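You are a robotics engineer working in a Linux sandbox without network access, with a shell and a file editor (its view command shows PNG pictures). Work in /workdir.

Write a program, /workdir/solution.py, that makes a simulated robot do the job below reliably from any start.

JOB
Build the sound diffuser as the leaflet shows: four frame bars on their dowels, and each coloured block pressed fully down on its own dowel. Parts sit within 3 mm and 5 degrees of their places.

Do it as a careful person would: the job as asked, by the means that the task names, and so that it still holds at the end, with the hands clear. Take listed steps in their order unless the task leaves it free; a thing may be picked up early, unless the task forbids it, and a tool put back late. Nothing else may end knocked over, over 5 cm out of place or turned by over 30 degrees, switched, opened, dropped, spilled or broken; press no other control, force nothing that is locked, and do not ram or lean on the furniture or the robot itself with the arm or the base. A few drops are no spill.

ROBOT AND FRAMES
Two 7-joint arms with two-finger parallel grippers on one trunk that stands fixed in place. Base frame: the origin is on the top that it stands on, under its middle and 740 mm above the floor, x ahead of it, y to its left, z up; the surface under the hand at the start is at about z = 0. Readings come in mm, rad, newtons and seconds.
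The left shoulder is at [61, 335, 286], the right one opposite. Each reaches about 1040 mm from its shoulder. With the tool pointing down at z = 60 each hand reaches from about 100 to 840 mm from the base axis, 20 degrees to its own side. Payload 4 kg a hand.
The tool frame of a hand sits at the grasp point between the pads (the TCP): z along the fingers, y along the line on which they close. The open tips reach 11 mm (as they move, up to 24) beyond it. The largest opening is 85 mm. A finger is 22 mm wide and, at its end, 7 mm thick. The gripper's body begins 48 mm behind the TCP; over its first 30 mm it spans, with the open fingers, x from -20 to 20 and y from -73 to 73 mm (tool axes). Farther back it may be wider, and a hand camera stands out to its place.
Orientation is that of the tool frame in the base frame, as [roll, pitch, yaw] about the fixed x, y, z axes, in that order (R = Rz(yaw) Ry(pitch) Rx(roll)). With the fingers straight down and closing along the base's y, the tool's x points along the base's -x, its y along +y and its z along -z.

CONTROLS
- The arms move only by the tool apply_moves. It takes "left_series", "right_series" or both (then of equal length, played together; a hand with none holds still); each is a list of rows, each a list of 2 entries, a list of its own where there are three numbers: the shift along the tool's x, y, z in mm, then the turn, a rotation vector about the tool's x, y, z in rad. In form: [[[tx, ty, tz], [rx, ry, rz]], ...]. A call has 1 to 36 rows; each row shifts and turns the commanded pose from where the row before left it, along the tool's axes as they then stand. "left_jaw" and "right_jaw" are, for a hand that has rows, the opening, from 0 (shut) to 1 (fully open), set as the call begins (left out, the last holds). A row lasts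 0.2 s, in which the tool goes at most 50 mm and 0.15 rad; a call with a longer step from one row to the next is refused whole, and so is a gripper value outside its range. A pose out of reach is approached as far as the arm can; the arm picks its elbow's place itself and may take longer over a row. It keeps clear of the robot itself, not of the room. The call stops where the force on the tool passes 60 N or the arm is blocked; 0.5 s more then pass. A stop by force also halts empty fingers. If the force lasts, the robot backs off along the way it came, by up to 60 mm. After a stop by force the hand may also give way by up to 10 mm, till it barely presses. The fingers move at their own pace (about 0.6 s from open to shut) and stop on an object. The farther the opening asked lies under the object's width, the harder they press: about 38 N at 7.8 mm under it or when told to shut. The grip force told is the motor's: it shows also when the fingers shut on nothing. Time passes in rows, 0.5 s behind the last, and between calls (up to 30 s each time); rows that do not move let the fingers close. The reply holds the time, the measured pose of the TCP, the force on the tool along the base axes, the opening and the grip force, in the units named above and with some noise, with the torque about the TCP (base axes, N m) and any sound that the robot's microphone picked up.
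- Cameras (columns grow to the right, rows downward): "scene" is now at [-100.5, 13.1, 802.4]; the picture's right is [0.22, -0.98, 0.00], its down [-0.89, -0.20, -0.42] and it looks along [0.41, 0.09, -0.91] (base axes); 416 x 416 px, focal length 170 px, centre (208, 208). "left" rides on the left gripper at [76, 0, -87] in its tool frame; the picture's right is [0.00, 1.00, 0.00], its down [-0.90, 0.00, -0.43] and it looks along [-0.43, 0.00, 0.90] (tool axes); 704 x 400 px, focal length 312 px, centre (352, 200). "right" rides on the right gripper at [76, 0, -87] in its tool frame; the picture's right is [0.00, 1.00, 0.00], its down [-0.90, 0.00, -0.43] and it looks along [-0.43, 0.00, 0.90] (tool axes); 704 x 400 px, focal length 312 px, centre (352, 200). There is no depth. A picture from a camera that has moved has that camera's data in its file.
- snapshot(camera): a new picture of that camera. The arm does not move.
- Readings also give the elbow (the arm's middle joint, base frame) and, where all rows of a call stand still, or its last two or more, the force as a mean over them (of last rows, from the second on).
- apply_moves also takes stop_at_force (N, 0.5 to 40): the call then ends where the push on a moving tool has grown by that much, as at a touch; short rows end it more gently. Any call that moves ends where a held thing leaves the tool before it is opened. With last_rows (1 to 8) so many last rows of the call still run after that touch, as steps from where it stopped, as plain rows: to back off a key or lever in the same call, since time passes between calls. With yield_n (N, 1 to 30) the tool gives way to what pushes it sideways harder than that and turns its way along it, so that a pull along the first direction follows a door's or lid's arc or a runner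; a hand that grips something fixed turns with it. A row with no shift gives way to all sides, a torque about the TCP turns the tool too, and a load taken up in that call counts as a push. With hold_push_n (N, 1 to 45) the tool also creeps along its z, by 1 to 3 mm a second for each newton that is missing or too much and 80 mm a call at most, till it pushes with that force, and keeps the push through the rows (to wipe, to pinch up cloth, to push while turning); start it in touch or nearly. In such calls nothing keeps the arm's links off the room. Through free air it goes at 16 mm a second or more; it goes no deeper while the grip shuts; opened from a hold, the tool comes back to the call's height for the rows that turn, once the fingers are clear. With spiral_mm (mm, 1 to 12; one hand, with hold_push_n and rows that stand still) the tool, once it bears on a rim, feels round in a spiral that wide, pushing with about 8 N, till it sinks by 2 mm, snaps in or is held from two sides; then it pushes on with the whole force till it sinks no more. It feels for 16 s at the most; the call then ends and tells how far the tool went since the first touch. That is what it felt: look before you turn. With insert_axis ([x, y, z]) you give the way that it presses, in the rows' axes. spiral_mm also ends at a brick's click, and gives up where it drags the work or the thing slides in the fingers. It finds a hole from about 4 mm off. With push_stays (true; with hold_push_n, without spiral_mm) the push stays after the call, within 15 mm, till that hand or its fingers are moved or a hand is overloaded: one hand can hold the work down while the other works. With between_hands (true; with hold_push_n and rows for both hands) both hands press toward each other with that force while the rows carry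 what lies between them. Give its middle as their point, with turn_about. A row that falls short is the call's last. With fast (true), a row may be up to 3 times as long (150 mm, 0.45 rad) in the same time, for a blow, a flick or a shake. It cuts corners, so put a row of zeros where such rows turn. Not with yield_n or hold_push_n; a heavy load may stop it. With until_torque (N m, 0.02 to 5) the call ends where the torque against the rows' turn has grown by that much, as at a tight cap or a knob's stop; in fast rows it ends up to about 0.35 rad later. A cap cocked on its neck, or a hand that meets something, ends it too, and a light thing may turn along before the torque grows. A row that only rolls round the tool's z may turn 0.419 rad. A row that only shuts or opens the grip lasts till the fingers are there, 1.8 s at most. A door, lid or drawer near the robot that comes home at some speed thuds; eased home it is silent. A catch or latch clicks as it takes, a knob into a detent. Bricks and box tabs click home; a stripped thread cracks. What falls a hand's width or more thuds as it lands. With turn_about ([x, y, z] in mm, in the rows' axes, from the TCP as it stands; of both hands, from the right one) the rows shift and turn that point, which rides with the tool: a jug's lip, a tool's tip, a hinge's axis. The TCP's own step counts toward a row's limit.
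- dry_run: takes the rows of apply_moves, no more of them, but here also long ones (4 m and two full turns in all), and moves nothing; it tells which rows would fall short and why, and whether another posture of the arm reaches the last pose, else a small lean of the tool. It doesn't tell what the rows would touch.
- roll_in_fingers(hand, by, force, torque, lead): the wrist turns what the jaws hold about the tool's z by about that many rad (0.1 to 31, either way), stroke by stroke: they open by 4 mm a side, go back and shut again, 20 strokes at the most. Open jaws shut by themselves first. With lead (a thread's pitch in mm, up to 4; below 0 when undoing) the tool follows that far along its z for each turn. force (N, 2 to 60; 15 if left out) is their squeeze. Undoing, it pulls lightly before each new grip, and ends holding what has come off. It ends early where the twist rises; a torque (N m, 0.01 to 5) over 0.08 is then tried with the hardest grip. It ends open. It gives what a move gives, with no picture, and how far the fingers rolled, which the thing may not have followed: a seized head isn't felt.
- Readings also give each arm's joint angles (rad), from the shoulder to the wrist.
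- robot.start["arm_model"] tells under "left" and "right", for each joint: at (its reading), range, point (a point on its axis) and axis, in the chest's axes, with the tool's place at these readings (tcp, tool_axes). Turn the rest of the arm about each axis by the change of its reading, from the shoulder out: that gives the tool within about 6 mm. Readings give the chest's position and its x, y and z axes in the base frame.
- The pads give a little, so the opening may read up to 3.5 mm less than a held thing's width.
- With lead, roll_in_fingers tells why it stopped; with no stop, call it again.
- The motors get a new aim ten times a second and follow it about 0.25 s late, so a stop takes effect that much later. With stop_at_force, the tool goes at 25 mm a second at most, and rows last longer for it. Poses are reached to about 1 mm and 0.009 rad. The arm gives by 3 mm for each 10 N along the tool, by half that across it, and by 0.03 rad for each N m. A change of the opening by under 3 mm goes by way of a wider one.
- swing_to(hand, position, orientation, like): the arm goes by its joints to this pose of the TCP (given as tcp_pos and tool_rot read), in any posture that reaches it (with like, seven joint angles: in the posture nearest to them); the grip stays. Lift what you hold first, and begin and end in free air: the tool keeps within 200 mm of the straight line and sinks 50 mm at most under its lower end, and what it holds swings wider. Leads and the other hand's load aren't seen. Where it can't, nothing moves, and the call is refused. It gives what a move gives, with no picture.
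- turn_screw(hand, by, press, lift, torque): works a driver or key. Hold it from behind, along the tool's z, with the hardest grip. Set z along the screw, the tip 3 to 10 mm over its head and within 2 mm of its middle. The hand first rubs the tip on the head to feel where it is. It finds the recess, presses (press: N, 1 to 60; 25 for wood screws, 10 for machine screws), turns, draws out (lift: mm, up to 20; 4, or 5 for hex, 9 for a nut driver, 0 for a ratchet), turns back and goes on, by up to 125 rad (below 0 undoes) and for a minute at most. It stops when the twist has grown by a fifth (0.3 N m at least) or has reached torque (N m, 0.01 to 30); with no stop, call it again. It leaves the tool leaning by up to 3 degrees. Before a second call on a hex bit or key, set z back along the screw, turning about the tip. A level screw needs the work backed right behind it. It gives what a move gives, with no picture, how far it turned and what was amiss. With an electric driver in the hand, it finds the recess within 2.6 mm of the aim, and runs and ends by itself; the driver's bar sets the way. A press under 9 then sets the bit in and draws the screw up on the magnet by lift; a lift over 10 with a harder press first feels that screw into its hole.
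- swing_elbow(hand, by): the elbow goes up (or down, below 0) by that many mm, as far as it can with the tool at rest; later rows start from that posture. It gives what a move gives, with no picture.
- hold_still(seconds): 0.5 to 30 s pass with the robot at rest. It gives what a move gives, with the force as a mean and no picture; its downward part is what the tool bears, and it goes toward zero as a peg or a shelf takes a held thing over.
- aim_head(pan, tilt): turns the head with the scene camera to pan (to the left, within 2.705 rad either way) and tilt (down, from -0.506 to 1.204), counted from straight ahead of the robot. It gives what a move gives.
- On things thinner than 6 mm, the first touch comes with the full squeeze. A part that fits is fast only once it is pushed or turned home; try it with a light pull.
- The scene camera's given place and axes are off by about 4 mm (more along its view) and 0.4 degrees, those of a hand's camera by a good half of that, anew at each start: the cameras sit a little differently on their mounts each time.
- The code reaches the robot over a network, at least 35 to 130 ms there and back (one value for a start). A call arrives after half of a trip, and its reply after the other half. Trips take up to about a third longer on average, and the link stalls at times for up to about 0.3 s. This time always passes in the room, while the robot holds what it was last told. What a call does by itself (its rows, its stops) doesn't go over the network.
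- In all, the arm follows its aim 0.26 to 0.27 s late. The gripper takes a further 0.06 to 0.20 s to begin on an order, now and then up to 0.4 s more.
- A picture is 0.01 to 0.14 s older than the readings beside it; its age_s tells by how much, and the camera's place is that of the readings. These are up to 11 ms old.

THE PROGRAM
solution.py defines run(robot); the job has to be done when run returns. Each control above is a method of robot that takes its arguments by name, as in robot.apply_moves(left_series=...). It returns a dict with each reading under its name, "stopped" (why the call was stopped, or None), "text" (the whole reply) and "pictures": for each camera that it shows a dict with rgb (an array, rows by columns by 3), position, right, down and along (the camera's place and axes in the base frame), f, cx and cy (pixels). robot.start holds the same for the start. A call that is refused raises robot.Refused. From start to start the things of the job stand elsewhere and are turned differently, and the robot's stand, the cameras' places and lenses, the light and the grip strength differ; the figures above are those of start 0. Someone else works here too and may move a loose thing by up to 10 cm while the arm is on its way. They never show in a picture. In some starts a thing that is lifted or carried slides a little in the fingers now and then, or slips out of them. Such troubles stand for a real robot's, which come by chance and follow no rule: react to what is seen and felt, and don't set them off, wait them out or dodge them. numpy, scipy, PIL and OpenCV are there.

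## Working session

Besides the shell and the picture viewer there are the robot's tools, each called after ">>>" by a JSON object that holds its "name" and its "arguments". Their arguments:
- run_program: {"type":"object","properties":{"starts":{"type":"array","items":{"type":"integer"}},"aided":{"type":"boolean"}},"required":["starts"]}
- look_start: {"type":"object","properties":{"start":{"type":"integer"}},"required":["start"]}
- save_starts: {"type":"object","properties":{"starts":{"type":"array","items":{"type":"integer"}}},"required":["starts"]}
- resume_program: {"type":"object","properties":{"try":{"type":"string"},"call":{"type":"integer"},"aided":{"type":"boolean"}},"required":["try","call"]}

Start 0 reads:
time: 0.0
left_tcp_pos: [448.2, 102.7, 294.7]
left_tool_rot: [3.142, 0.0, -3.141]
left_wrist_force: [-0.5, 0.7, 0.6]
left_moment: [-0.01, 0.01, 0.0]
left_width: 85.1
left_grip_force: 0.1
left_joint angles: [0.232, 0.389, -0.438, 1.454, 0.166, 1.337, 2.463]
left_elbow: [216.5, 299.5, 675.9]
right_tcp_pos: [457.4, -293.7, 276.7]
right_tool_rot: [3.141, 0.002, 3.141]
right_wrist_force: [-0.5, -0.9, 0.4]
right_moment: [-0.01, 0.0, 0.01]
right_width: 85.4
right_grip_force: 0.1
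right_joint angles: [-0.77, 0.702, -1.515, 1.644, 0.705, 1.477, 2.335]
right_elbow: [243.3, -523.3, 612.4]
chest position: [0.0, -0.0, 285.9]
chest axes: [[1.0, 0.0004, 0.0], [-0.0004, 1.0, 0.0], [0.0, 0.0, 1.0]]
head pan, tilt: [0.216, 1.138]
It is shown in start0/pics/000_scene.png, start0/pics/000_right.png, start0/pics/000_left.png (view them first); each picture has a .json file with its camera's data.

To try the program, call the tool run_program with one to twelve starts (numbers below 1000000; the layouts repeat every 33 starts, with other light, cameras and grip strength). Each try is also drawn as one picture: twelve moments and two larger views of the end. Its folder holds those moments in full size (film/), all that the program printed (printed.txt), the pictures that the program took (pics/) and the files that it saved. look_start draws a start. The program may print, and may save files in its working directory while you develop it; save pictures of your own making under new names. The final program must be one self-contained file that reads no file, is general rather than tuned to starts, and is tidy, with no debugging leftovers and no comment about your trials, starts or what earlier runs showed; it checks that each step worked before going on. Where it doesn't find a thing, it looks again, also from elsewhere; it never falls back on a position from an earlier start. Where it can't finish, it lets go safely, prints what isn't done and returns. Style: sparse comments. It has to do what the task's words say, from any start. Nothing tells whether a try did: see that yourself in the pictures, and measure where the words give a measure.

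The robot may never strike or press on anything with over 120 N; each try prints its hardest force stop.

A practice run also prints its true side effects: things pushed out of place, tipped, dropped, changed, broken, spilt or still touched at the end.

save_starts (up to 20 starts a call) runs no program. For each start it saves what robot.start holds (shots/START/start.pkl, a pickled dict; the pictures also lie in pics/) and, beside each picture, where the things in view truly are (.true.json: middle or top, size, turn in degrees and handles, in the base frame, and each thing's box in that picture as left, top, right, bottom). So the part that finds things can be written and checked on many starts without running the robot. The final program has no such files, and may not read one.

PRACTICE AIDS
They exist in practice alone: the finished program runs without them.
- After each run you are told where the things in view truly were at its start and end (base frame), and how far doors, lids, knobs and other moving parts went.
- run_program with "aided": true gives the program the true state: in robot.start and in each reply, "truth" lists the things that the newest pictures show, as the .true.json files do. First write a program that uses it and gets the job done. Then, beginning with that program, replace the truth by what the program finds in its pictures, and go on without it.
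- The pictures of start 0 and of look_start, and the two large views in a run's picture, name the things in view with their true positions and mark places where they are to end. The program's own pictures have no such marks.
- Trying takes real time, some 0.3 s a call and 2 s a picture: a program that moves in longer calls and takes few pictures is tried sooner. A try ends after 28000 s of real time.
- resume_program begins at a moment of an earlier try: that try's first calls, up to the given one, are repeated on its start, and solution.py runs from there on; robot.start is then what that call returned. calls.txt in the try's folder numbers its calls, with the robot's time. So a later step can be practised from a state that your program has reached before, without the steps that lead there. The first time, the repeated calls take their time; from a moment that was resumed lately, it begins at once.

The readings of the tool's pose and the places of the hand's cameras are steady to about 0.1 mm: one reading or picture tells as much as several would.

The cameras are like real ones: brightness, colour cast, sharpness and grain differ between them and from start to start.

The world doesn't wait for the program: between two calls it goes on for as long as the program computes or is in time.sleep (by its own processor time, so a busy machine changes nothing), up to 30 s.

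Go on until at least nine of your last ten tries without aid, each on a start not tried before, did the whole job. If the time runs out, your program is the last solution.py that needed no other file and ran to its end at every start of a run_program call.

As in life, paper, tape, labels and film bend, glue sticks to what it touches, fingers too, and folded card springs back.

```bash
cd /workdir; ls -laR . | head -100; cat start0/pics/*.json
```

```text
.:
total 16
drwxr-xr-x  4 agent agent 4096 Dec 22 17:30 .
drwxr-xr-x 22 root  root  4096 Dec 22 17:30 ..
drwxr-xr-x  2 agent agent 4096 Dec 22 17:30 pics
drwxr-xr-x  3 agent agent 4096 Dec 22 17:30 start0

./pics:
total 8
drwxr-xr-x 2 agent agent 4096 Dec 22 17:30 .
drwxr-xr-x 4 agent agent 4096 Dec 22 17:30 ..

./start0:
total 12
drwxr-xr-x 3 agent agent 4096 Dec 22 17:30 .
drwxr-xr-x 4 agent agent 4096 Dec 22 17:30 ..
drwxr-xr-x 2 agent agent 4096 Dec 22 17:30 pics

./start0/pics:
total 1028
drwxr-xr-x 2 agent agent   4096 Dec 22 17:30 .
drwxr-xr-x 3 agent agent   4096 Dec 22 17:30 ..
-rw-r--r-- 1 agent agent    190 Jan  1  1970 000_left.json
-rw-r--r-- 1 agent agent 402096 Jan  1  1970 000_left.png
-rw-r--r-- 1 agent agent    193 Jan  1  1970 000_right.json
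-rw-r--r-- 1 agent agent 331625 Jan  1  1970 000_right.png
-rw-r--r-- 1 agent agent    195 Jan  1  1970 000_scene.json
-rw-r--r-- 1 agent agent 292935 Jan  1  1970 000_scene.png
{"position": [373.5, 102.7, 381.1], "right": [-0.0005, 1.0, -0.0002], "down": [0.9027, 0.0005, 0.4302], "along": [0.4302, 0.0, -0.9027], "f": 312.4, "cx": 352.0, "cy": 200.0, "age_s": 0.027}{"position": [381.7, -294.0, 364.9], "right": [0.0006, 1.0, 0.0004], "down": [0.9023, -0.0007, 0.4311], "along": [0.4311, 0.0001, -0.9023], "f": 312.4, "cx": 352.0, "cy": 200.0, "age_s": 0.048}{"position": [-100.5, 13.1, 802.4], "right": [0.2153, -0.9765, 0.0], "down": [-0.8865, -0.1955, -0.4194], "along": [0.4095, 0.0903, -0.9078], "f": 169.6, "cx": 208.0, "cy": 208.0, "age_s": 0.051}
```

View /workdir/start0/pics/000_scene.png

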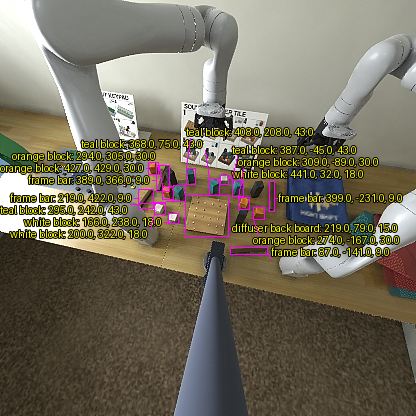

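View /workdir/start0/pics/000_right.png

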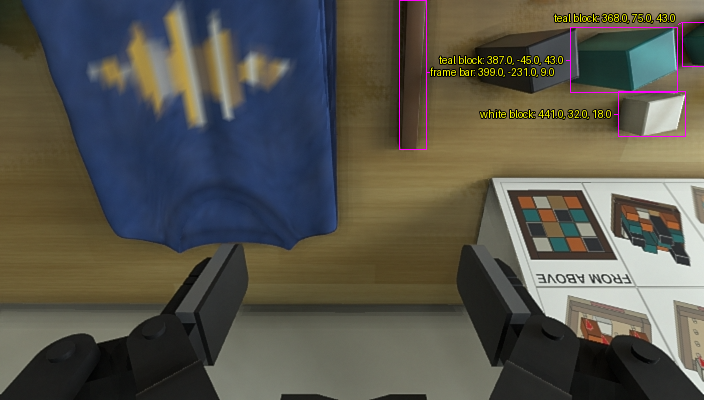

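View /workdir/start0/pics/000_left.png

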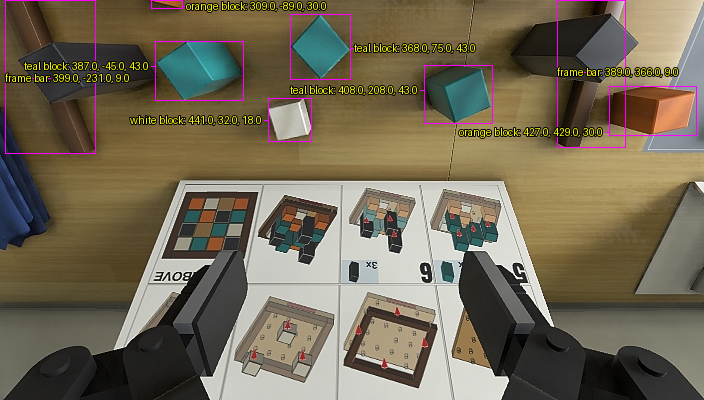

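>>> {"name": "save_starts", "arguments": {"starts": [0,1,2,3,4,5,6,7,8,9,10,11,12,13,14,15,16,17,18,19]}}

```text
shots/0: start.pkl, pics/000_scene.true.json, pics/000_right.true.json, pics/000_left.true.json
shots/1: start.pkl, pics/000_scene.true.json, pics/000_right.true.json, pics/000_left.true.json
shots/2: start.pkl, pics/000_scene.true.json, pics/000_right.true.json, pics/000_left.true.json
shots/3: start.pkl, pics/000_scene.true.json, pics/000_right.true.json, pics/000_left.true.json
shots/4: start.pkl, pics/000_scene.true.json, pics/000_right.true.json, pics/000_left.true.json
shots/5: start.pkl, pics/000_scene.true.json, pics/000_right.true.json, pics/000_left.true.json
shots/6: start.pkl, pics/000_scene.true.json, pics/000_right.true.json, pics/000_left.true.json
shots/7: start.pkl, pics/000_scene.true.json, pics/000_right.true.json, pics/000_left.true.json
shots/8: start.pkl, pics/000_scene.true.json, pics/000_right.true.json, pics/000_left.true.json
shots/9: start.pkl, pics/000_scene.true.json, pics/000_right.true.json, pics/000_left.true.json
shots/10: start.pkl, pics/000_scene.true.json, pics/000_right.true.json, pics/000_left.true.json
shots/11: start.pkl, pics/000_scene.true.json, pics/000_right.true.json, pics/000_left.true.json
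shots/12: start.pkl, pics/000_scene.true.json, pics/000_right.true.json, pics/000_left.true.json
shots/13: start.pkl, pics/000_scene.true.json, pics/000_right.true.json, pics/000_left.true.json
shots/14: start.pkl, pics/000_scene.true.json, pics/000_right.true.json, pics/000_left.true.json
shots/15: start.pkl, pics/000_scene.true.json, pics/000_right.true.json, pics/000_left.true.json
shots/16: start.pkl, pics/000_scene.true.json, pics/000_right.true.json, pics/000_left.true.json
shots/17: start.pkl, pics/000_scene.true.json, pics/000_right.true.json, pics/000_left.true.json
shots/18: start.pkl, pics/000_scene.true.json, pics/000_right.true.json, pics/000_left.true.json
shots/19: start.pkl, pics/000_scene.true.json, pics/000_right.true.json, pics/000_left.true.json
```

```bash
cd /workdir; nproc; free -g; python3 -c "import cv2,scipy,numpy,sys;print(cv2.__version__,scipy.__version__,numpy.__version__,sys.version)"; pip list 2>/dev/null
```

```text
2
               total        used        free      shared  buff/cache   available
Mem:               3           0           3           0           0           3
Swap:              0           0           0
4.12.0 1.16.1 2.3.5 3.13.15 (main, Aug  5 2026, 12:25:43) [GCC 15.3.0]
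```

```bash
cd /workdir; ls -R shots/0; cat shots/0/pics/000_scene.true.json; echo; cat shots/0/pics/000_left.true.json; echo; python3 -c "
import pickle
s=pickle.load(open('shots/0/start.pkl','rb'))
for k,v in s.items():
    if k=='pictures':
        for c,p in v.items(): print(c,{a:(b if a!='rgb' else b.shape) for a,b in p.items()})
    else: print(k,repr(v))
"
```

```text
shots/0:
pics
start.pkl

shots/0/pics:
000_left.json
000_left.png
000_left.true.json
000_right.json
000_right.png
000_right.true.json
000_scene.json
000_scene.png
000_scene.true.json
{"time_s": 0.0, "things": [{"name": "diffuser back board", "centre": [219.0, 79.0, 15.0], "size": [187.0, 187.0, 30.0], "yaw": -88.0, "tilt": 0, "foot_top_z": [0.0, 30.0], "box": [185, 195, 228, 236]}, {"name": "frame bar", "centre": [389.0, 366.0, 9.0], "size": [168.0, 18.0, 18.0], "yaw": -179.0, "tilt": 0, "foot_top_z": [0.0, 18.0], "box": [156, 165, 169, 191]}, {"name": "frame bar", "centre": [87.0, -141.0, 9.0], "size": [168.0, 18.0, 18.0], "yaw": -74.0, "tilt": 0, "foot_top_z": [0.0, 18.0], "box": [230, 247, 267, 254]}, {"name": "frame bar", "centre": [219.0, 422.0, 9.0], "size": [168.0, 18.0, 18.0], "yaw": 166.0, "tilt": 0, "foot_top_z": [0.0, 18.0], "box": [138, 189, 153, 208]}, {"name": "frame bar", "centre": [399.0, -231.0, 9.0], "size": [168.0, 18.0, 18.0], "yaw": 2.0, "tilt": 0, "foot_top_z": [0.0, 18.0], "box": [269, 181, 274, 211]}, {"name": "white block", "centre": [166.0, 238.0, 18.0], "size": [36.0, 36.0, 35.0], "yaw": -93.0, "tilt": 0, "foot_top_z": [0.0, 35.0], "box": [168, 213, 178, 223]}, {"name": "white block", "centre": [441.0, 32.0, 18.0], "size": [36.0, 36.0, 35.0], "yaw": 12.0, "tilt": 0, "foot_top_z": [0.0, 35.0], "box": [220, 175, 228, 184]}, {"name": "white block", "centre": [200.0, 322.0, 18.0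], "size": [36.0, 36.0, 35.0], "yaw": -11.0, "tilt": 0, "foot_top_z": [0.0, 35.0], "box": [154, 203, 165, 214]}, {"name": "orange block", "centre": [274.0, -167.0, 30.0], "size": [36.0, 36.0, 60.0], "yaw": -87.0, "tilt": 0, "foot_top_z": [0.0, 60.0], "box": [253, 207, 264, 219]}, {"name": "orange block", "centre": [427.0, 429.0, 30.0], "size": [36.0, 36.0, 60.0], "yaw": -167.0, "tilt": 0, "foot_top_z": [0.0, 60.0], "box": [148, 162, 158, 174]}, {"name": "orange block", "centre": [309.0, -89.0, 30.0], "size": [36.0, 36.0, 60.0], "yaw": -103.0, "tilt": 0, "foot_top_z": [0.0, 60.0], "box": [238, 197, 249, 209]}, {"name": "orange block", "centre": [294.0, 305.0, 30.0], "size": [36.0, 36.0, 60.0], "yaw": -93.0, "tilt": 0, "foot_top_z": [0.0, 60.0], "box": [162, 186, 173, 199]}, {"name": "teal block", "centre": [387.0, -45.0, 43.0], "size": [36.0, 36.0, 85.0], "yaw": 118.0, "tilt": 0, "foot_top_z": [0.0, 85.0], "box": [232, 180, 243, 196]}, {"name": "teal block", "centre": [295.0, 242.0, 43.0], "size": [36.0, 36.0, 85.0], "yaw": -113.0, "tilt": 0, "foot_top_z": [0.0, 85.0], "box": [173, 185, 185, 201]}, {"name": "teal block", "centre": [368.0, 75.0, 43.0], "size": [36.0, 36.0, 85.0], "yaw": 133.0, "tilt": 0, "foot_top_z": [0.0, 85.0], "box": [209, 178, 219, 195]}, {"name": "teal block", "centre": [408.0, 208.0, 43.0], "size": [36.0, 36.0, 85.0], "yaw": -155.0, "tilt": 0, "foot_top_z": [0.0, 85.0], "box": [186, 168, 195, 184]}]}
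{"time_s": 0.0, "things": [{"name": "diffuser back board", "centre": [219.0, 79.0, 15.0], "size": [187.0, 187.0, 30.0], "yaw": -88.0, "tilt": 0, "foot_top_z": [0.0, 30.0]}, {"name": "frame bar", "centre": [389.0, 366.0, 9.0], "size": [168.0, 18.0, 18.0], "yaw": -179.0, "tilt": 0, "foot_top_z": [0.0, 18.0], "box": [557, 0, 625, 147]}, {"name": "frame bar", "centre": [87.0, -141.0, 9.0], "size": [168.0, 18.0, 18.0], "yaw": -74.0, "tilt": 0, "foot_top_z": [0.0, 18.0]}, {"name": "frame bar", "centre": [219.0, 422.0, 9.0], "size": [168.0, 18.0, 18.0], "yaw": 166.0, "tilt": 0, "foot_top_z": [0.0, 18.0]}, {"name": "frame bar", "centre": [399.0, -231.0, 9.0], "size": [168.0, 18.0, 18.0], "yaw": 2.0, "tilt": 0, "foot_top_z": [0.0, 18.0], "box": [5, 0, 95, 153]}, {"name": "white block", "centre": [166.0, 238.0, 18.0], "size": [36.0, 36.0, 35.0], "yaw": -93.0, "tilt": 0, "foot_top_z": [0.0, 35.0]}, {"name": "white block", "centre": [441.0, 32.0, 18.0], "size": [36.0, 36.0, 35.0], "yaw": 12.0, "tilt": 0, "foot_top_z": [0.0, 35.0], "box": [268, 98, 311, 141]}, {"name": "white block", "centre": [200.0, 322.0, 18.0], "size": [36.0, 36.0, 35.0], "yaw": -11.0, "tilt": 0, "foot_top_z": [0.0, 35.0]}, {"name": "orange block", "centre": [274.0, -167.0, 30.0], "size": [36.0, 36.0, 60.0], "yaw": -87.0, "tilt": 0, "foot_top_z": [0.0, 60.0]}, {"name": "orange block", "centre": [427.0, 429.0, 30.0], "size": [36.0, 36.0, 60.0], "yaw": -167.0, "tilt": 0, "foot_top_z": [0.0, 60.0], "box": [609, 86, 696, 135]}, {"name": "orange block", "centre": [309.0, -89.0, 30.0], "size": [36.0, 36.0, 60.0], "yaw": -103.0, "tilt": 0, "foot_top_z": [0.0, 60.0], "box": [151, 0, 182, 8]}, {"name": "orange block", "centre": [294.0, 305.0, 30.0], "size": [36.0, 36.0, 60.0], "yaw": -93.0, "tilt": 0, "foot_top_z": [0.0,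 60.0]}, {"name": "teal block", "centre": [387.0, -45.0, 43.0], "size": [36.0, 36.0, 85.0], "yaw": 118.0, "tilt": 0, "foot_top_z": [0.0, 85.0], "box": [155, 41, 243, 100]}, {"name": "teal block", "centre": [295.0, 242.0, 43.0], "size": [36.0, 36.0, 85.0], "yaw": -113.0, "tilt": 0, "foot_top_z": [0.0, 85.0]}, {"name": "teal block", "centre": [368.0, 75.0, 43.0], "size": [36.0, 36.0, 85.0], "yaw": 133.0, "tilt": 0, "foot_top_z": [0.0, 85.0], "box": [290, 14, 350, 79]}, {"name": "teal block", "centre": [408.0, 208.0, 43.0], "size": [36.0, 36.0, 85.0], "yaw": -155.0, "tilt": 0, "foot_top_z": [0.0, 85.0], "box": [424, 65, 492, 123]}]}
stopped None
text 'time: 0.0\nleft_tcp_pos: [448.2, 102.7, 294.7]\nleft_tool_rot: [3.142, 0.0, -3.141]\nleft_wrist_force: [-0.5, 0.7, 0.6]\nleft_moment: [-0.01, 0.01, 0.0]\nleft_width: 85.1\nleft_grip_force: 0.1\nleft_joint angles: [0.232, 0.389, -0.438, 1.454, 0.166, 1.337, 2.463]\nleft_elbow: [216.5, 299.5, 675.9]\nright_tcp_pos: [457.4, -293.7, 276.7]\nright_tool_rot: [3.141, 0.002, 3.141]\nright_wrist_force: [-0.5, -0.9, 0.4]\nright_moment: [-0.01, 0.0, 0.01]\nright_width: 85.4\nright_grip_force: 0.1\nright_joint angles: [-0.77, 0.702, -1.515, 1.644, 0.705, 1.477, 2.335]\nright_elbow: [243.3, -523.3, 612.4]\nchest position: [0.0, -0.0, 285.9]\nchest axes: [[1.0, 0.0004, 0.0], [-0.0004, 1.0, 0.0], [0.0, 0.0, 1.0]]\nhead pan, tilt: [0.216, 1.138]'
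time 0.0
left_tcp_pos [448.2, 102.7, 294.7]
left_tool_rot [3.142, 0.0, -3.141]
left_wrist_force [-0.5, 0.7, 0.6]
left_moment [-0.01, 0.01, 0.0]
left_width 85.1
left_grip_force 0.1
left_joint angles [0.232, 0.389, -0.438, 1.454, 0.166, 1.337, 2.463]
left_elbow [216.5, 299.5, 675.9]
right_tcp_pos [457.4, -293.7, 276.7]
right_tool_rot [3.141, 0.002, 3.141]
right_wrist_force [-0.5, -0.9, 0.4]
right_moment [-0.01, 0.0, 0.01]
right_width 85.4
right_grip_force 0.1
right_joint angles [-0.77, 0.702, -1.515, 1.644, 0.705, 1.477, 2.335]
right_elbow [243.3, -523.3, 612.4]
chest position [0.0, -0.0, 285.9]
chest axes [[1.0, 0.0004, 0.0], [-0.0004, 1.0, 0.0], [0.0, 0.0, 1.0]]
head pan, tilt [0.216, 1.138]
scene {'position': array([-100.5,   13.1,  802.4]), 'right': array([ 0.2153, -0.9765,  0.    ]), 'down': array([-0.8865, -0.1955, -0.4194]), 'along': array([ 0.4095,  0.0903, -0.9078]), 'f': 169.6, 'cx': 208.0, 'cy': 208.0, 'age_s': 0.051, 'rgb': (416, 416, 3)}
right {'position': array([ 381.7, -294. ,  364.9]), 'right': array([6.e-04, 1.e+00, 4.e-04]), 'down': array([ 9.023e-01, -7.000e-04,  4.311e-01]), 'along': array([ 4.311e-01,  1.000e-04, -9.023e-01]), 'f': 312.4, 'cx': 352.0, 'cy': 200.0, 'age_s': 0.048, 'rgb': (400, 704, 3)}
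left {'position': array([373.5, 102.7, 381.1]), 'right': array([-5.e-04,  1.e+00, -2.e-04]), 'down': array([9.027e-01, 5.000e-04, 4.302e-01]), 'along': array([ 0.4302,  0.    , -0.9027]), 'f': 312.4, 'cx': 352.0, 'cy': 200.0, 'age_s': 0.027, 'rgb': (400, 704, 3)}
arm_model {'left': {'at': [0.23143, 0.38886, -0.43755, 1.45316, 0.16598, 1.33605, 2.46249], 'range': [[-3.05433, 3.05433], [-2.19911, 2.19911], [-3.05433, 3.05433], [0.03491, 2.53073], [-3.05433, 3.05433], [-2.04204, 2.04204], [-3.05433, 3.05433]], 'point': [[60.0, 330.0, -128.3], [61.2, 335.2, 0.0], [140.3, 323.1, 194.7], [214.2, 299.8, 390.4], [368.2, 167.5, 343.0], [448.3, 102.6, 318.3], [448.2, 102.5, 150.9]], 'axis': [[0.0, 0.0, -1.0], [0.2293, 0.9733, 0.0], [0.369, -0.087, 0.9253], [0.5894, 0.7917, -0.1607], [0.757, -0.6107, -0.2325], [0.6279, 0.7783, 0.0], [0.0001, 0.0, -1.0]], 'slides': [False, False, False, False, False, False, False], 'tcp': [448.2, 102.5, 8.8], 'tool_axes': [[-1.0, -0.0003, -0.0001], [-0.0003, 1.0, 0.0], [0.0001, 0.0, -1.0]]}, 'right': {'at': [-0.76934, 0.70232, -1.51442, 1.64462, 0.70511, 1.47725, 2.3349], 'range': [[-3.05433, 3.05433], [-2.19911, 2.19911], [-3.05433, 3.05433], [0.03491, 2.53073], [-3.05433, 3.05433], [-2.04204, 2.04204], [-3.05433, 3.05433]], 'point': [[60.0, -330.0, -128.3], [56.3, -333.9, 0.0], [149.5, -433.0, 160.6], [243.8, -523.9, 325.3], [384.2, -370.4, 310.2], [457.1, -294.2, 300.4], [457.1, -294.0, 132.9]], 'axis': [[0.0, 0.0, 1.0], [0.6956, 0.7184, 0.0], [-0.4641, 0.4493, -0.7634], [-0.5084, 0.5706, 0.6449], [-0.6892, -0.7187, 0.0926], [-0.7218, 0.6921, -0.0005], [-0.0009, -0.0003, 1.0]], 'slides': [False, False, False, False, False, False, False], 'tcp': [457.3, -294.0, -9.1], 'tool_axes': [[-1.0, 0.0003, -0.0009], [0.0003, 1.0, 0.0003], [0.0009, 0.0003, -1.0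]]}}
```

>>> {"name": "save_starts", "arguments": {"starts": [20,21,22,23,24,25,26,27,28,29,30,31,32]}}

```text
shots/20: start.pkl, pics/000_scene.true.json, pics/000_right.true.json, pics/000_left.true.json
shots/21: start.pkl, pics/000_scene.true.json, pics/000_right.true.json, pics/000_left.true.json
shots/22: start.pkl, pics/000_scene.true.json, pics/000_right.true.json, pics/000_left.true.json
shots/23: start.pkl, pics/000_scene.true.json, pics/000_right.true.json, pics/000_left.true.json
shots/24: start.pkl, pics/000_scene.true.json, pics/000_right.true.json, pics/000_left.true.json
shots/25: start.pkl, pics/000_scene.true.json, pics/000_right.true.json, pics/000_left.true.json
shots/26: start.pkl, pics/000_scene.true.json, pics/000_right.true.json, pics/000_left.true.json
shots/27: start.pkl, pics/000_scene.true.json, pics/000_right.true.json, pics/000_left.true.json
shots/28: start.pkl, pics/000_scene.true.json, pics/000_right.true.json, pics/000_left.true.json
shots/29: start.pkl, pics/000_scene.true.json, pics/000_right.true.json, pics/000_left.true.json
shots/30: start.pkl, pics/000_scene.true.json, pics/000_right.true.json, pics/000_left.true.json
shots/31: start.pkl, pics/000_scene.true.json, pics/000_right.true.json, pics/000_left.true.json
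shots/32: start.pkl, pics/000_scene.true.json, pics/000_right.true.json, pics/000_left.true.json
```

```bash
cd /workdir; mkdir -p tmp; cat > mont.py <<'E'
import pickle,cv2,numpy as np,sys
def load(i): return pickle.load(open(f'shots/{i}/start.pkl','rb'))
if __name__=='__main__':
    ims=[]
    for i in range(12):
        s=load(i); im=s['pictures']['scene']['rgb'][60:300,70:350]
        ims.append(cv2.resize(im,None,fx=1.8,fy=1.8,interpolation=cv2.INTER_CUBIC))
    M=np.vstack([np.hstack(ims[r*3:r*3+3]) for r in range(4)])
    cv2.imwrite('tmp/m.png',M[:,:,::-1])
    s=load(0)
    cv2.imwrite('tmp/s0.png',cv2.resize(s['pictures']['scene']['rgb'][80:280,110:310],None,fx=5,fy=5,interpolation=cv2.INTER_CUBIC)[:,:,::-1])
E
python3 mont.py; python3 - <<'E'
import json,pickle,collections
for i in range(33):
    t=json.load(open(f'/workdir/shots/{i}/pics/000_scene.true.json'))['things']
    s=pickle.load(open(f'/workdir/shots/{i}/start.pkl','rb'))
    c=collections.Counter((x['name'],tuple(x['size']),x['tilt']) for x in t)
    b=[x for x in t if 'board' in x['name']]
    print(i,b and (b[0]['centre'],b[0]['yaw'],b[0]['size']),{k[0][:6]+str(k[1:]):v for k,v in c.items() if 'board' not in k[0]}, s['chest position'],s['left_tcp_pos'],s['right_tcp_pos'])
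E
```

```text
0 ([219.0, 79.0, 15.0], -88.0, [187.0, 187.0, 30.0]) {'frame ((168.0, 18.0, 18.0), 0)': 4, 'white ((36.0, 36.0, 35.0), 0)': 3, 'orange((36.0, 36.0, 60.0), 0)': 4, 'teal b((36.0, 36.0, 85.0), 0)': 4} [0.0, -0.0, 285.9] [448.2, 102.7, 294.7] [457.4, -293.7, 276.7]
1 ([329.0, 219.0, 15.0], -85.0, [187.0, 187.0, 30.0]) {'frame ((168.0, 18.0, 18.0), 0)': 4, 'white ((36.0, 36.0, 35.0), 0)': 2, 'orange((36.0, 36.0, 60.0), 0)': 4, 'teal b((36.0, 36.0, 85.0), 0)': 4, 'black ((36.0, 36.0, 110.0), 0)': 1} [0.1, -0.0, 286.0] [475.7, 405.4, 274.5] [536.4, -85.8, 272.3]
2 ([334.0, -22.0, 15.0], -95.0, [187.0, 187.0, 30.0]) {'frame ((168.0, 18.0, 18.0), 0)': 4, 'white ((36.0, 36.0, 35.0), 0)': 3, 'orange((36.0, 36.0, 60.0), 0)': 4, 'teal b((36.0, 36.0, 85.0), 0)': 4} [-0.0, -0.1, 286.0] [376.4, -6.7, 250.2] [443.8, -443.0, 242.1]
3 ([336.0, -112.0, 15.0], -89.0, [187.0, 187.0, 30.0]) {'frame ((168.0, 18.0, 18.0), 0)': 4, 'white ((36.0, 36.0, 35.0), 0)': 3, 'orange((36.0, 36.0, 60.0), 0)': 4, 'teal b((36.0, 36.0, 85.0), 0)': 4} [-0.0, -0.2, 285.9] [373.4, -49.6, 256.1] [425.7, -620.0, 254.8]
4 ([324.0, 91.0, 15.0], -88.0, [187.0, 187.0, 30.0]) {'frame ((168.0, 18.0, 18.0), 0)': 4, 'white ((36.0, 36.0, 35.0), 0)': 3, 'orange((36.0, 36.0, 60.0), 0)': 4, 'teal b((36.0, 36.0, 85.0), 0)': 4} [0.2, 0.1, 285.9] [434.0, 151.7, 331.2] [468.0, -276.5, 350.1]
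5 ([314.0, 88.0, 15.0], -91.0, [187.0, 187.0, 30.0]) {'frame ((168.0, 18.0, 18.0), 0)': 4, 'white ((36.0, 36.0, 35.0), 0)': 3, 'orange((36.0, 36.0, 60.0), 0)': 4, 'teal b((36.0, 36.0, 85.0), 0)': 4} [-0.3, 0.1, 285.8] [493.3, 228.2, 294.5] [509.7, -188.4, 243.3]
6 ([325.0, 190.0, 15.0], -90.0, [187.0, 187.0, 30.0]) {'frame ((168.0, 18.0, 18.0), 0)': 4, 'white ((36.0, 36.0, 35.0), 0)': 3, 'orange((36.0, 36.0, 60.0), 0)': 4, 'teal b((36.0, 36.0, 85.0), 0)': 4} [0.1, 0.1, 285.7] [484.6, 421.4, 327.7] [374.9, -29.7, 324.3]
7 ([325.0, 90.0, 15.0], -90.0, [187.0, 187.0, 30.0]) {'frame ((168.0, 18.0, 18.0), 0)': 4, 'white ((36.0, 36.0, 35.0), 0)': 3, 'orange((36.0, 36.0, 60.0), 0)': 4, 'teal b((36.0, 36.0, 85.0), 0)': 4} [-0.0, -0.1, 285.8] [499.7, 213.9, 243.5] [431.3, -159.4, 297.2]
8 ([333.0, 107.0, 15.0], -91.0, [187.0, 187.0, 30.0]) {'frame ((168.0, 18.0, 18.0), 0)': 4, 'white ((36.0, 36.0, 35.0), 0)': 3, 'orange((36.0, 36.0, 60.0), 0)': 4, 'teal b((36.0, 36.0, 85.0), 0)': 4} [-0.1, -0.0, 285.8] [440.3, 132.4, 335.3] [481.6, -252.0, 339.0]
9 ([325.0, 190.0, 15.0], -90.0, [187.0, 187.0, 30.0]) {'frame ((168.0, 18.0, 18.0), 0)': 4, 'white ((36.0, 36.0, 35.0), 0)': 2, 'orange((36.0, 36.0, 60.0), 0)': 3, 'teal b((36.0, 36.0, 85.0), 0)': 4, 'black ((36.0, 36.0, 110.0), 0)': 2} [0.1, 0.1, 285.7] [398.9, 229.0, 320.4] [451.4, -87.0, 277.5]
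10 ([332.0, 169.0, 15.0], -86.0, [187.0, 187.0, 30.0]) {'frame ((168.0, 18.0, 18.0), 0)': 3, 'white ((36.0, 36.0, 35.0), 0)': 3, 'orange((36.0, 36.0, 60.0), 0)': 4, 'teal b((36.0, 36.0, 85.0), 0)': 4, 'black ((36.0, 36.0, 110.0), 0)': 1} [-0.0, 0.1, 285.6] [483.1, 249.2, 261.7] [452.8, -81.2, 273.6]
11 ([325.0, -10.0, 15.0], -90.0, [187.0, 187.0, 30.0]) {'frame ((168.0, 18.0, 18.0), 0)': 4, 'white ((36.0, 36.0, 35.0), 0)': 3, 'orange((36.0, 36.0, 60.0), 0)': 4, 'teal b((36.0, 36.0, 85.0), 0)': 4} [0.0, 0.0, 285.8] [541.6, 46.2, 297.8] [420.4, -345.2, 256.4]
12 ([286.0, 172.0, 15.0], 178.0, [187.0, 187.0, 30.0]) {'frame ((168.0, 18.0, 18.0), 0)': 4, 'white ((36.0, 36.0, 35.0), 0)': 2, 'orange((36.0, 36.0, 60.0), 0)': 4, 'teal b((36.0, 36.0, 85.0), 0)': 4, 'black ((36.0, 36.0, 110.0), 0)': 1} [0.1, -0.1, 285.8] [454.7, 390.0, 262.2] [456.9, -50.6, 277.0]
13 ([243.0, 105.0, 15.0], -72.0, [187.0, 187.0, 30.0]) {'frame ((168.0, 18.0, 18.0), 0)': 4, 'white ((36.0, 36.0, 35.0), 0)': 3, 'orange((36.0, 36.0, 60.0), 0)': 3, 'teal b((36.0, 36.0, 85.0), 0)': 4, 'black ((36.0, 36.0, 110.0), 0)': 1} [0.1, -0.1, 285.6] [436.1, 324.6, 285.2] [432.2, -157.3, 263.3]
14 ([363.0, -32.0, 15.0], -86.0, [187.0, 187.0, 30.0]) {'frame ((168.0, 18.0, 18.0), 0)': 4, 'white ((36.0, 36.0, 35.0), 0)': 3, 'orange((36.0, 36.0, 60.0), 0)': 4, 'teal b((36.0, 36.0, 85.0), 0)': 4} [0.1, -0.0, 285.8] [541.4, -45.4, 317.8] [561.2, -465.9, 241.3]
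15 ([386.0, 65.0, 15.0], 172.0, [187.0, 187.0, 30.0]) {'frame ((168.0, 18.0, 18.0), 0)': 4, 'white ((36.0, 36.0, 35.0), 0)': 3, 'orange((36.0, 36.0, 60.0), 0)': 4, 'teal b((36.0, 36.0, 85.0), 0)': 4} [-0.2, 0.0, 285.9] [451.9, 85.4, 331.0] [399.9, -368.5, 305.5]
16 ([312.0, -99.0, 15.0], -83.0, [187.0, 187.0, 30.0]) {'frame ((168.0, 18.0, 18.0), 0)': 4, 'white ((36.0, 36.0, 35.0), 0)': 3, 'orange((36.0, 36.0, 60.0), 0)': 4, 'teal b((36.0, 36.0, 85.0), 0)': 4} [-0.1, 0.1, 285.8] [542.8, -24.1, 328.4] [472.3, -585.6, 257.3]
17 ([309.0, 99.0, 15.0], -88.0, [187.0, 187.0, 30.0]) {'frame ((168.0, 18.0, 18.0), 0)': 4, 'white ((36.0, 36.0, 35.0), 0)': 2, 'orange((36.0, 36.0, 60.0), 0)': 4, 'teal b((36.0, 36.0, 85.0), 0)': 4, 'black ((36.0, 36.0, 110.0), 0)': 1} [0.0, 0.1, 285.8] [425.3, 174.1, 256.0] [488.4, -238.3, 311.9]
18 ([325.0, -10.0, 15.0], -90.0, [187.0, 187.0, 30.0]) {'frame ((168.0, 18.0, 18.0), 0)': 4, 'white ((36.0, 36.0, 35.0), 0)': 3, 'orange((36.0, 36.0, 60.0), 0)': 4, 'teal b((36.0, 36.0, 85.0), 0)': 4} [0.0, 0.0, 286.1] [376.1, 4.2, 268.2] [463.7, -552.5, 315.6]
19 ([332.0, 175.0, 15.0], -88.0, [187.0, 187.0, 30.0]) {'frame ((168.0, 18.0, 18.0), 0)': 4, 'white ((36.0, 36.0, 35.0), 0)': 3, 'orange((36.0, 36.0, 60.0), 0)': 4, 'teal b((36.0, 36.0, 85.0), 0)': 4} [-0.1, -0.2, 285.7] [500.2, 212.5, 273.6] [437.8, -140.9, 285.8]
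20 ([296.0, 185.0, 15.0], -92.0, [187.0, 187.0, 30.0]) {'frame ((168.0, 18.0, 18.0), 0)': 4, 'white ((36.0, 36.0, 35.0), 0)': 3, 'orange((36.0, 36.0, 60.0), 0)': 3, 'teal b((36.0, 36.0, 85.0), 0)': 4, 'black ((36.0, 36.0, 110.0), 0)': 1} [0.0, 0.1, 285.8] [465.5, 280.3, 309.2] [446.8, -108.6, 259.3]
21 ([272.0, 135.0, 15.0], -88.0, [187.0, 187.0, 30.0]) {'frame ((168.0, 18.0, 18.0), 0)': 4, 'white ((36.0, 36.0, 35.0), 0)': 3, 'orange((36.0, 36.0, 60.0), 0)': 4, 'teal b((36.0, 36.0, 85.0), 0)': 4} [-0.1, -0.0, 285.9] [434.7, 150.5, 289.0] [526.2, -294.4, 272.0]
22 ([316.0, -43.0, 15.0], -85.0, [187.0, 187.0, 30.0]) {'frame ((168.0, 18.0, 18.0), 0)': 4, 'white ((36.0, 36.0, 35.0), 0)': 3, 'orange((36.0, 36.0, 60.0), 0)': 4, 'teal b((36.0, 36.0, 85.0), 0)': 4} [0.1, 0.0, 285.6] [543.3, 1.1, 301.8] [410.3, -474.1, 304.5]
23 ([333.0, 105.0, 15.0], -90.0, [187.0, 187.0, 30.0]) {'frame ((168.0, 18.0, 18.0), 0)': 4, 'white ((36.0, 36.0, 35.0), 0)': 3, 'orange((36.0, 36.0, 60.0), 0)': 3, 'teal b((36.0, 36.0, 85.0), 0)': 4, 'black ((36.0, 36.0, 110.0), 0)': 1} [0.1, -0.1, 286.0] [365.5, 89.0, 344.4] [456.0, -295.6, 285.8]
24 ([325.0, 190.0, 15.0], -90.0, [187.0, 187.0, 30.0]) {'frame ((168.0, 18.0, 18.0), 0)': 4, 'white ((36.0, 36.0, 35.0), 0)': 3, 'orange((36.0, 36.0, 60.0), 0)': 4, 'teal b((36.0, 36.0, 85.0), 0)': 4} [-0.0, 0.2, 285.8] [452.7, 300.8, 305.9] [372.1, -56.1, 319.5]
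25 ([325.0, -110.0, 15.0], -90.0, [187.0, 187.0, 30.0]) {'frame ((168.0, 18.0, 18.0), 0)': 4, 'white ((36.0, 36.0, 35.0), 0)': 3, 'orange((36.0, 36.0, 60.0), 0)': 4, 'teal b((36.0, 36.0, 85.0), 0)': 4} [0.1, 0.0, 285.8] [452.3, -82.9, 256.2] [415.2, -610.6, 337.5]
26 ([316.0, 96.0, 15.0], -99.0, [187.0, 187.0, 30.0]) {'frame ((168.0, 18.0, 18.0), 0)': 4, 'white ((36.0, 36.0, 35.0), 0)': 2, 'orange((36.0, 36.0, 60.0), 0)': 4, 'teal b((36.0, 36.0, 85.0), 0)': 4, 'black ((36.0, 36.0, 110.0), 0)': 1} [-0.0, -0.0, 285.8] [479.1, 256.3, 287.1] [520.5, -156.1, 247.5]
27 ([325.0, -10.0, 15.0], -90.0, [187.0, 187.0, 30.0]) {'frame ((168.0, 18.0, 18.0), 0)': 4, 'white ((36.0, 36.0, 35.0), 0)': 3, 'orange((36.0, 36.0, 60.0), 0)': 4, 'teal b((36.0, 36.0, 85.0), 0)': 4} [-0.1, -0.0, 285.8] [451.3, -87.4, 278.0] [437.2, -612.5, 271.8]
28 ([325.0, 190.0, 15.0], -90.0, [187.0, 187.0, 30.0]) {'frame ((168.0, 18.0, 18.0), 0)': 4, 'white ((36.0, 36.0, 35.0), 0)': 2, 'orange((36.0, 36.0, 60.0), 0)': 4, 'teal b((36.0, 36.0, 85.0), 0)': 4, 'black ((36.0, 36.0, 110.0), 0)': 1} [-0.2, 0.1, 285.7] [494.0, 317.6, 252.4] [375.2, -27.2, 268.9]
29 ([315.0, 109.0, 15.0], -90.0, [187.0, 187.0, 30.0]) {'frame ((168.0, 18.0, 18.0), 0)': 4, 'white ((36.0, 36.0, 35.0), 0)': 3, 'orange((36.0, 36.0, 60.0), 0)': 4, 'teal b((36.0, 36.0, 85.0), 0)': 4} [-0.0, 0.2, 285.9] [446.8, 108.1, 296.0] [466.1, -279.4, 351.3]
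30 ([318.0, 90.0, 15.0], -89.0, [187.0, 187.0, 30.0]) {'frame ((168.0, 18.0, 18.0), 0)': 4, 'white ((36.0, 36.0, 35.0), 0)': 3, 'orange((36.0, 36.0, 60.0), 0)': 4, 'teal b((36.0, 36.0, 85.0), 0)': 4} [-0.1, 0.1, 285.8] [448.2, 102.6, 255.3] [441.9, -411.5, 299.2]
31 ([301.0, -47.0, 15.0], 7.0, [187.0, 187.0, 30.0]) {'frame ((168.0, 18.0, 18.0), 0)': 4, 'white ((36.0, 36.0, 35.0), 0)': 3, 'orange((36.0, 36.0, 60.0), 0)': 4, 'teal b((36.0, 36.0, 85.0), 0)': 4} [-0.1, -0.1, 285.6] [373.3, -46.1, 269.6] [466.4, -590.3, 279.0]
32 ([325.0, -10.0, 15.0], -90.0, [187.0, 187.0, 30.0]) {'frame ((168.0, 18.0, 18.0), 0)': 4, 'white ((36.0, 36.0, 35.0), 0)': 3, 'orange((36.0, 36.0, 60.0), 0)': 4, 'teal b((36.0, 36.0, 85.0), 0)': 4} [-0.1, -0.1, 285.9] [543.2, -13.3, 280.1] [467.9, -441.7, 250.5]
```

View /workdir/tmp/m.png

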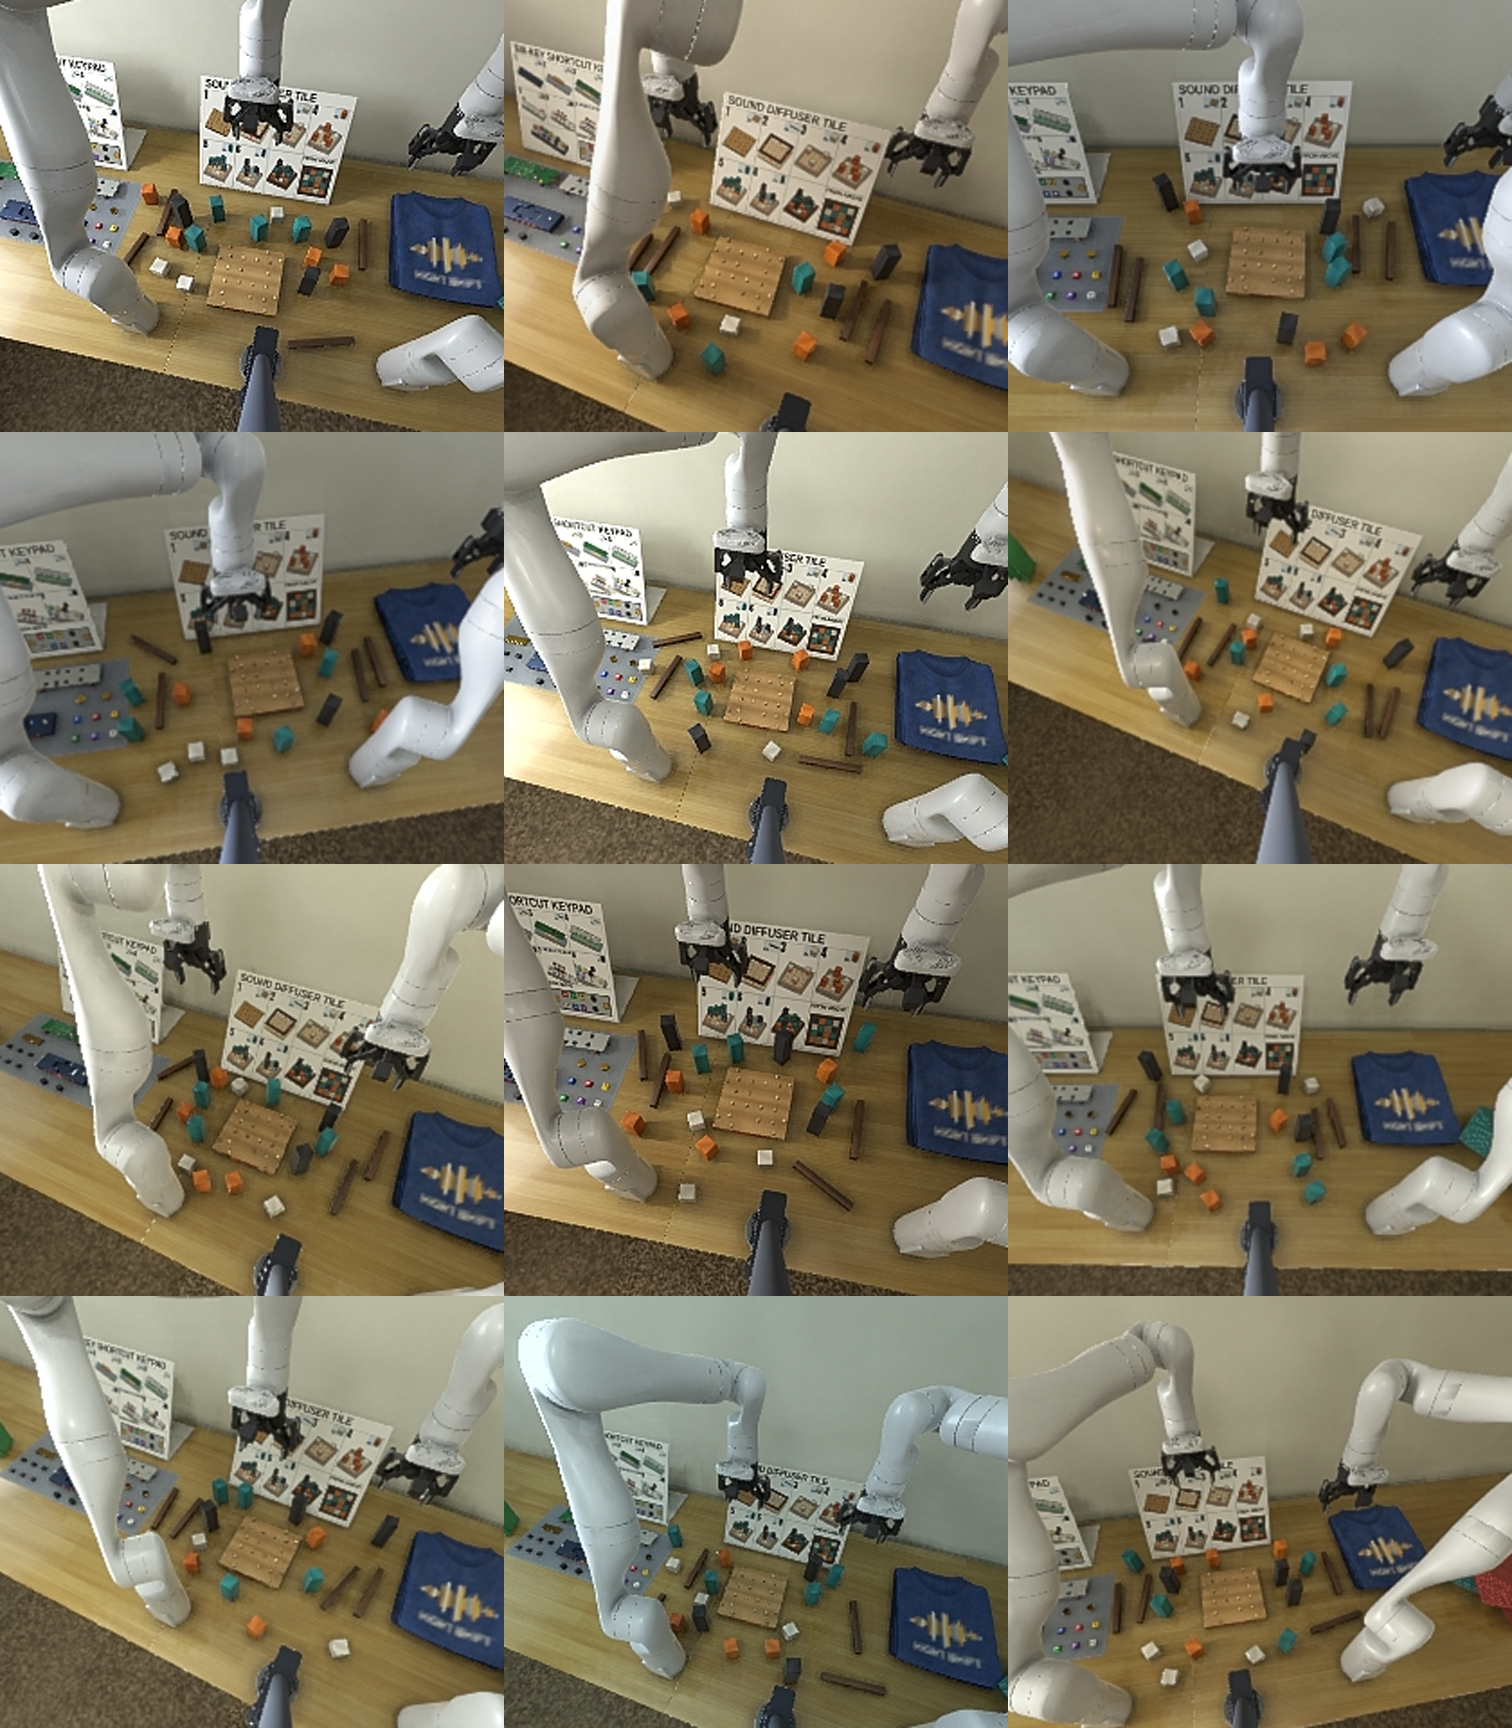

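View /workdir/tmp/s0.png

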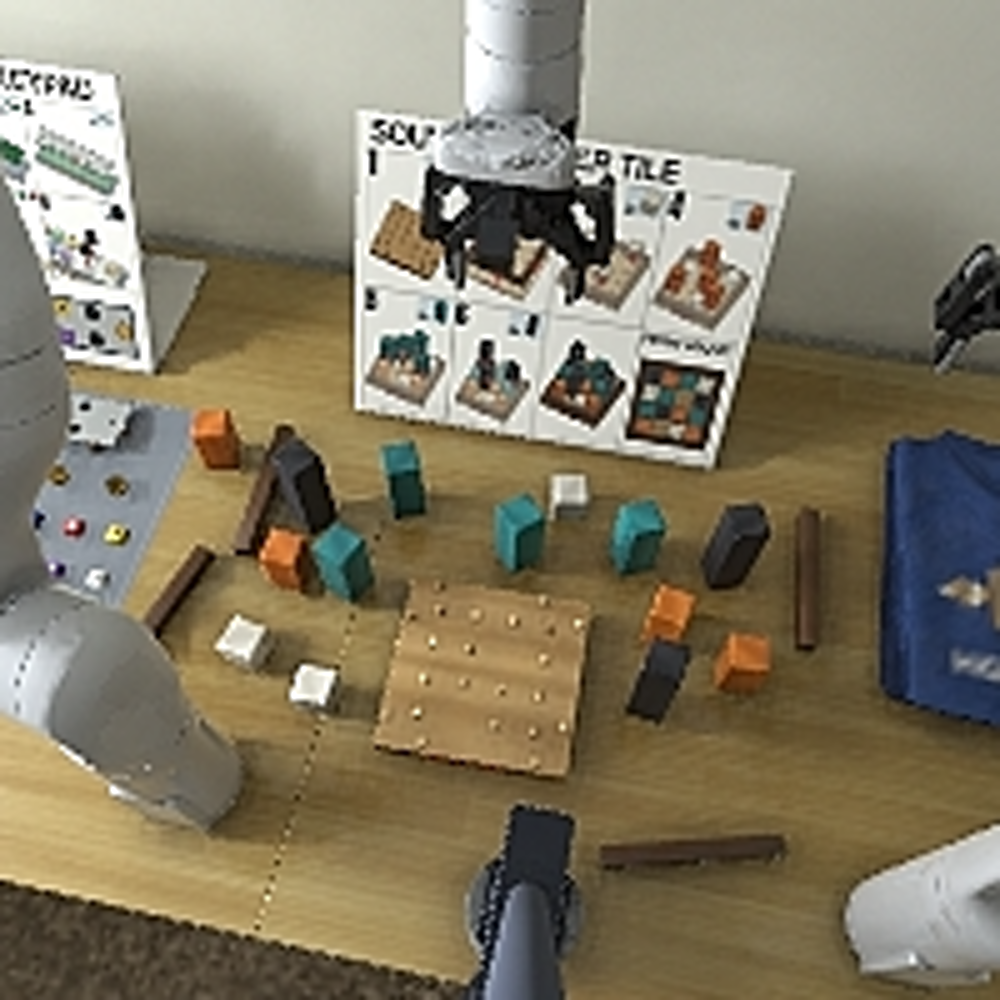

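```bash
cd /workdir; python3 - <<'E'
from mont import *
ims=[]
for i in range(12):
    s=load(i)
    ims.append(s['pictures']['left']['rgb'])
M=np.vstack([np.hstack(ims[r*3:r*3+3]) for r in range(4)])
cv2.imwrite('tmp/m.png',M[:,:,::-1])
E
```

```text
(no output)
```

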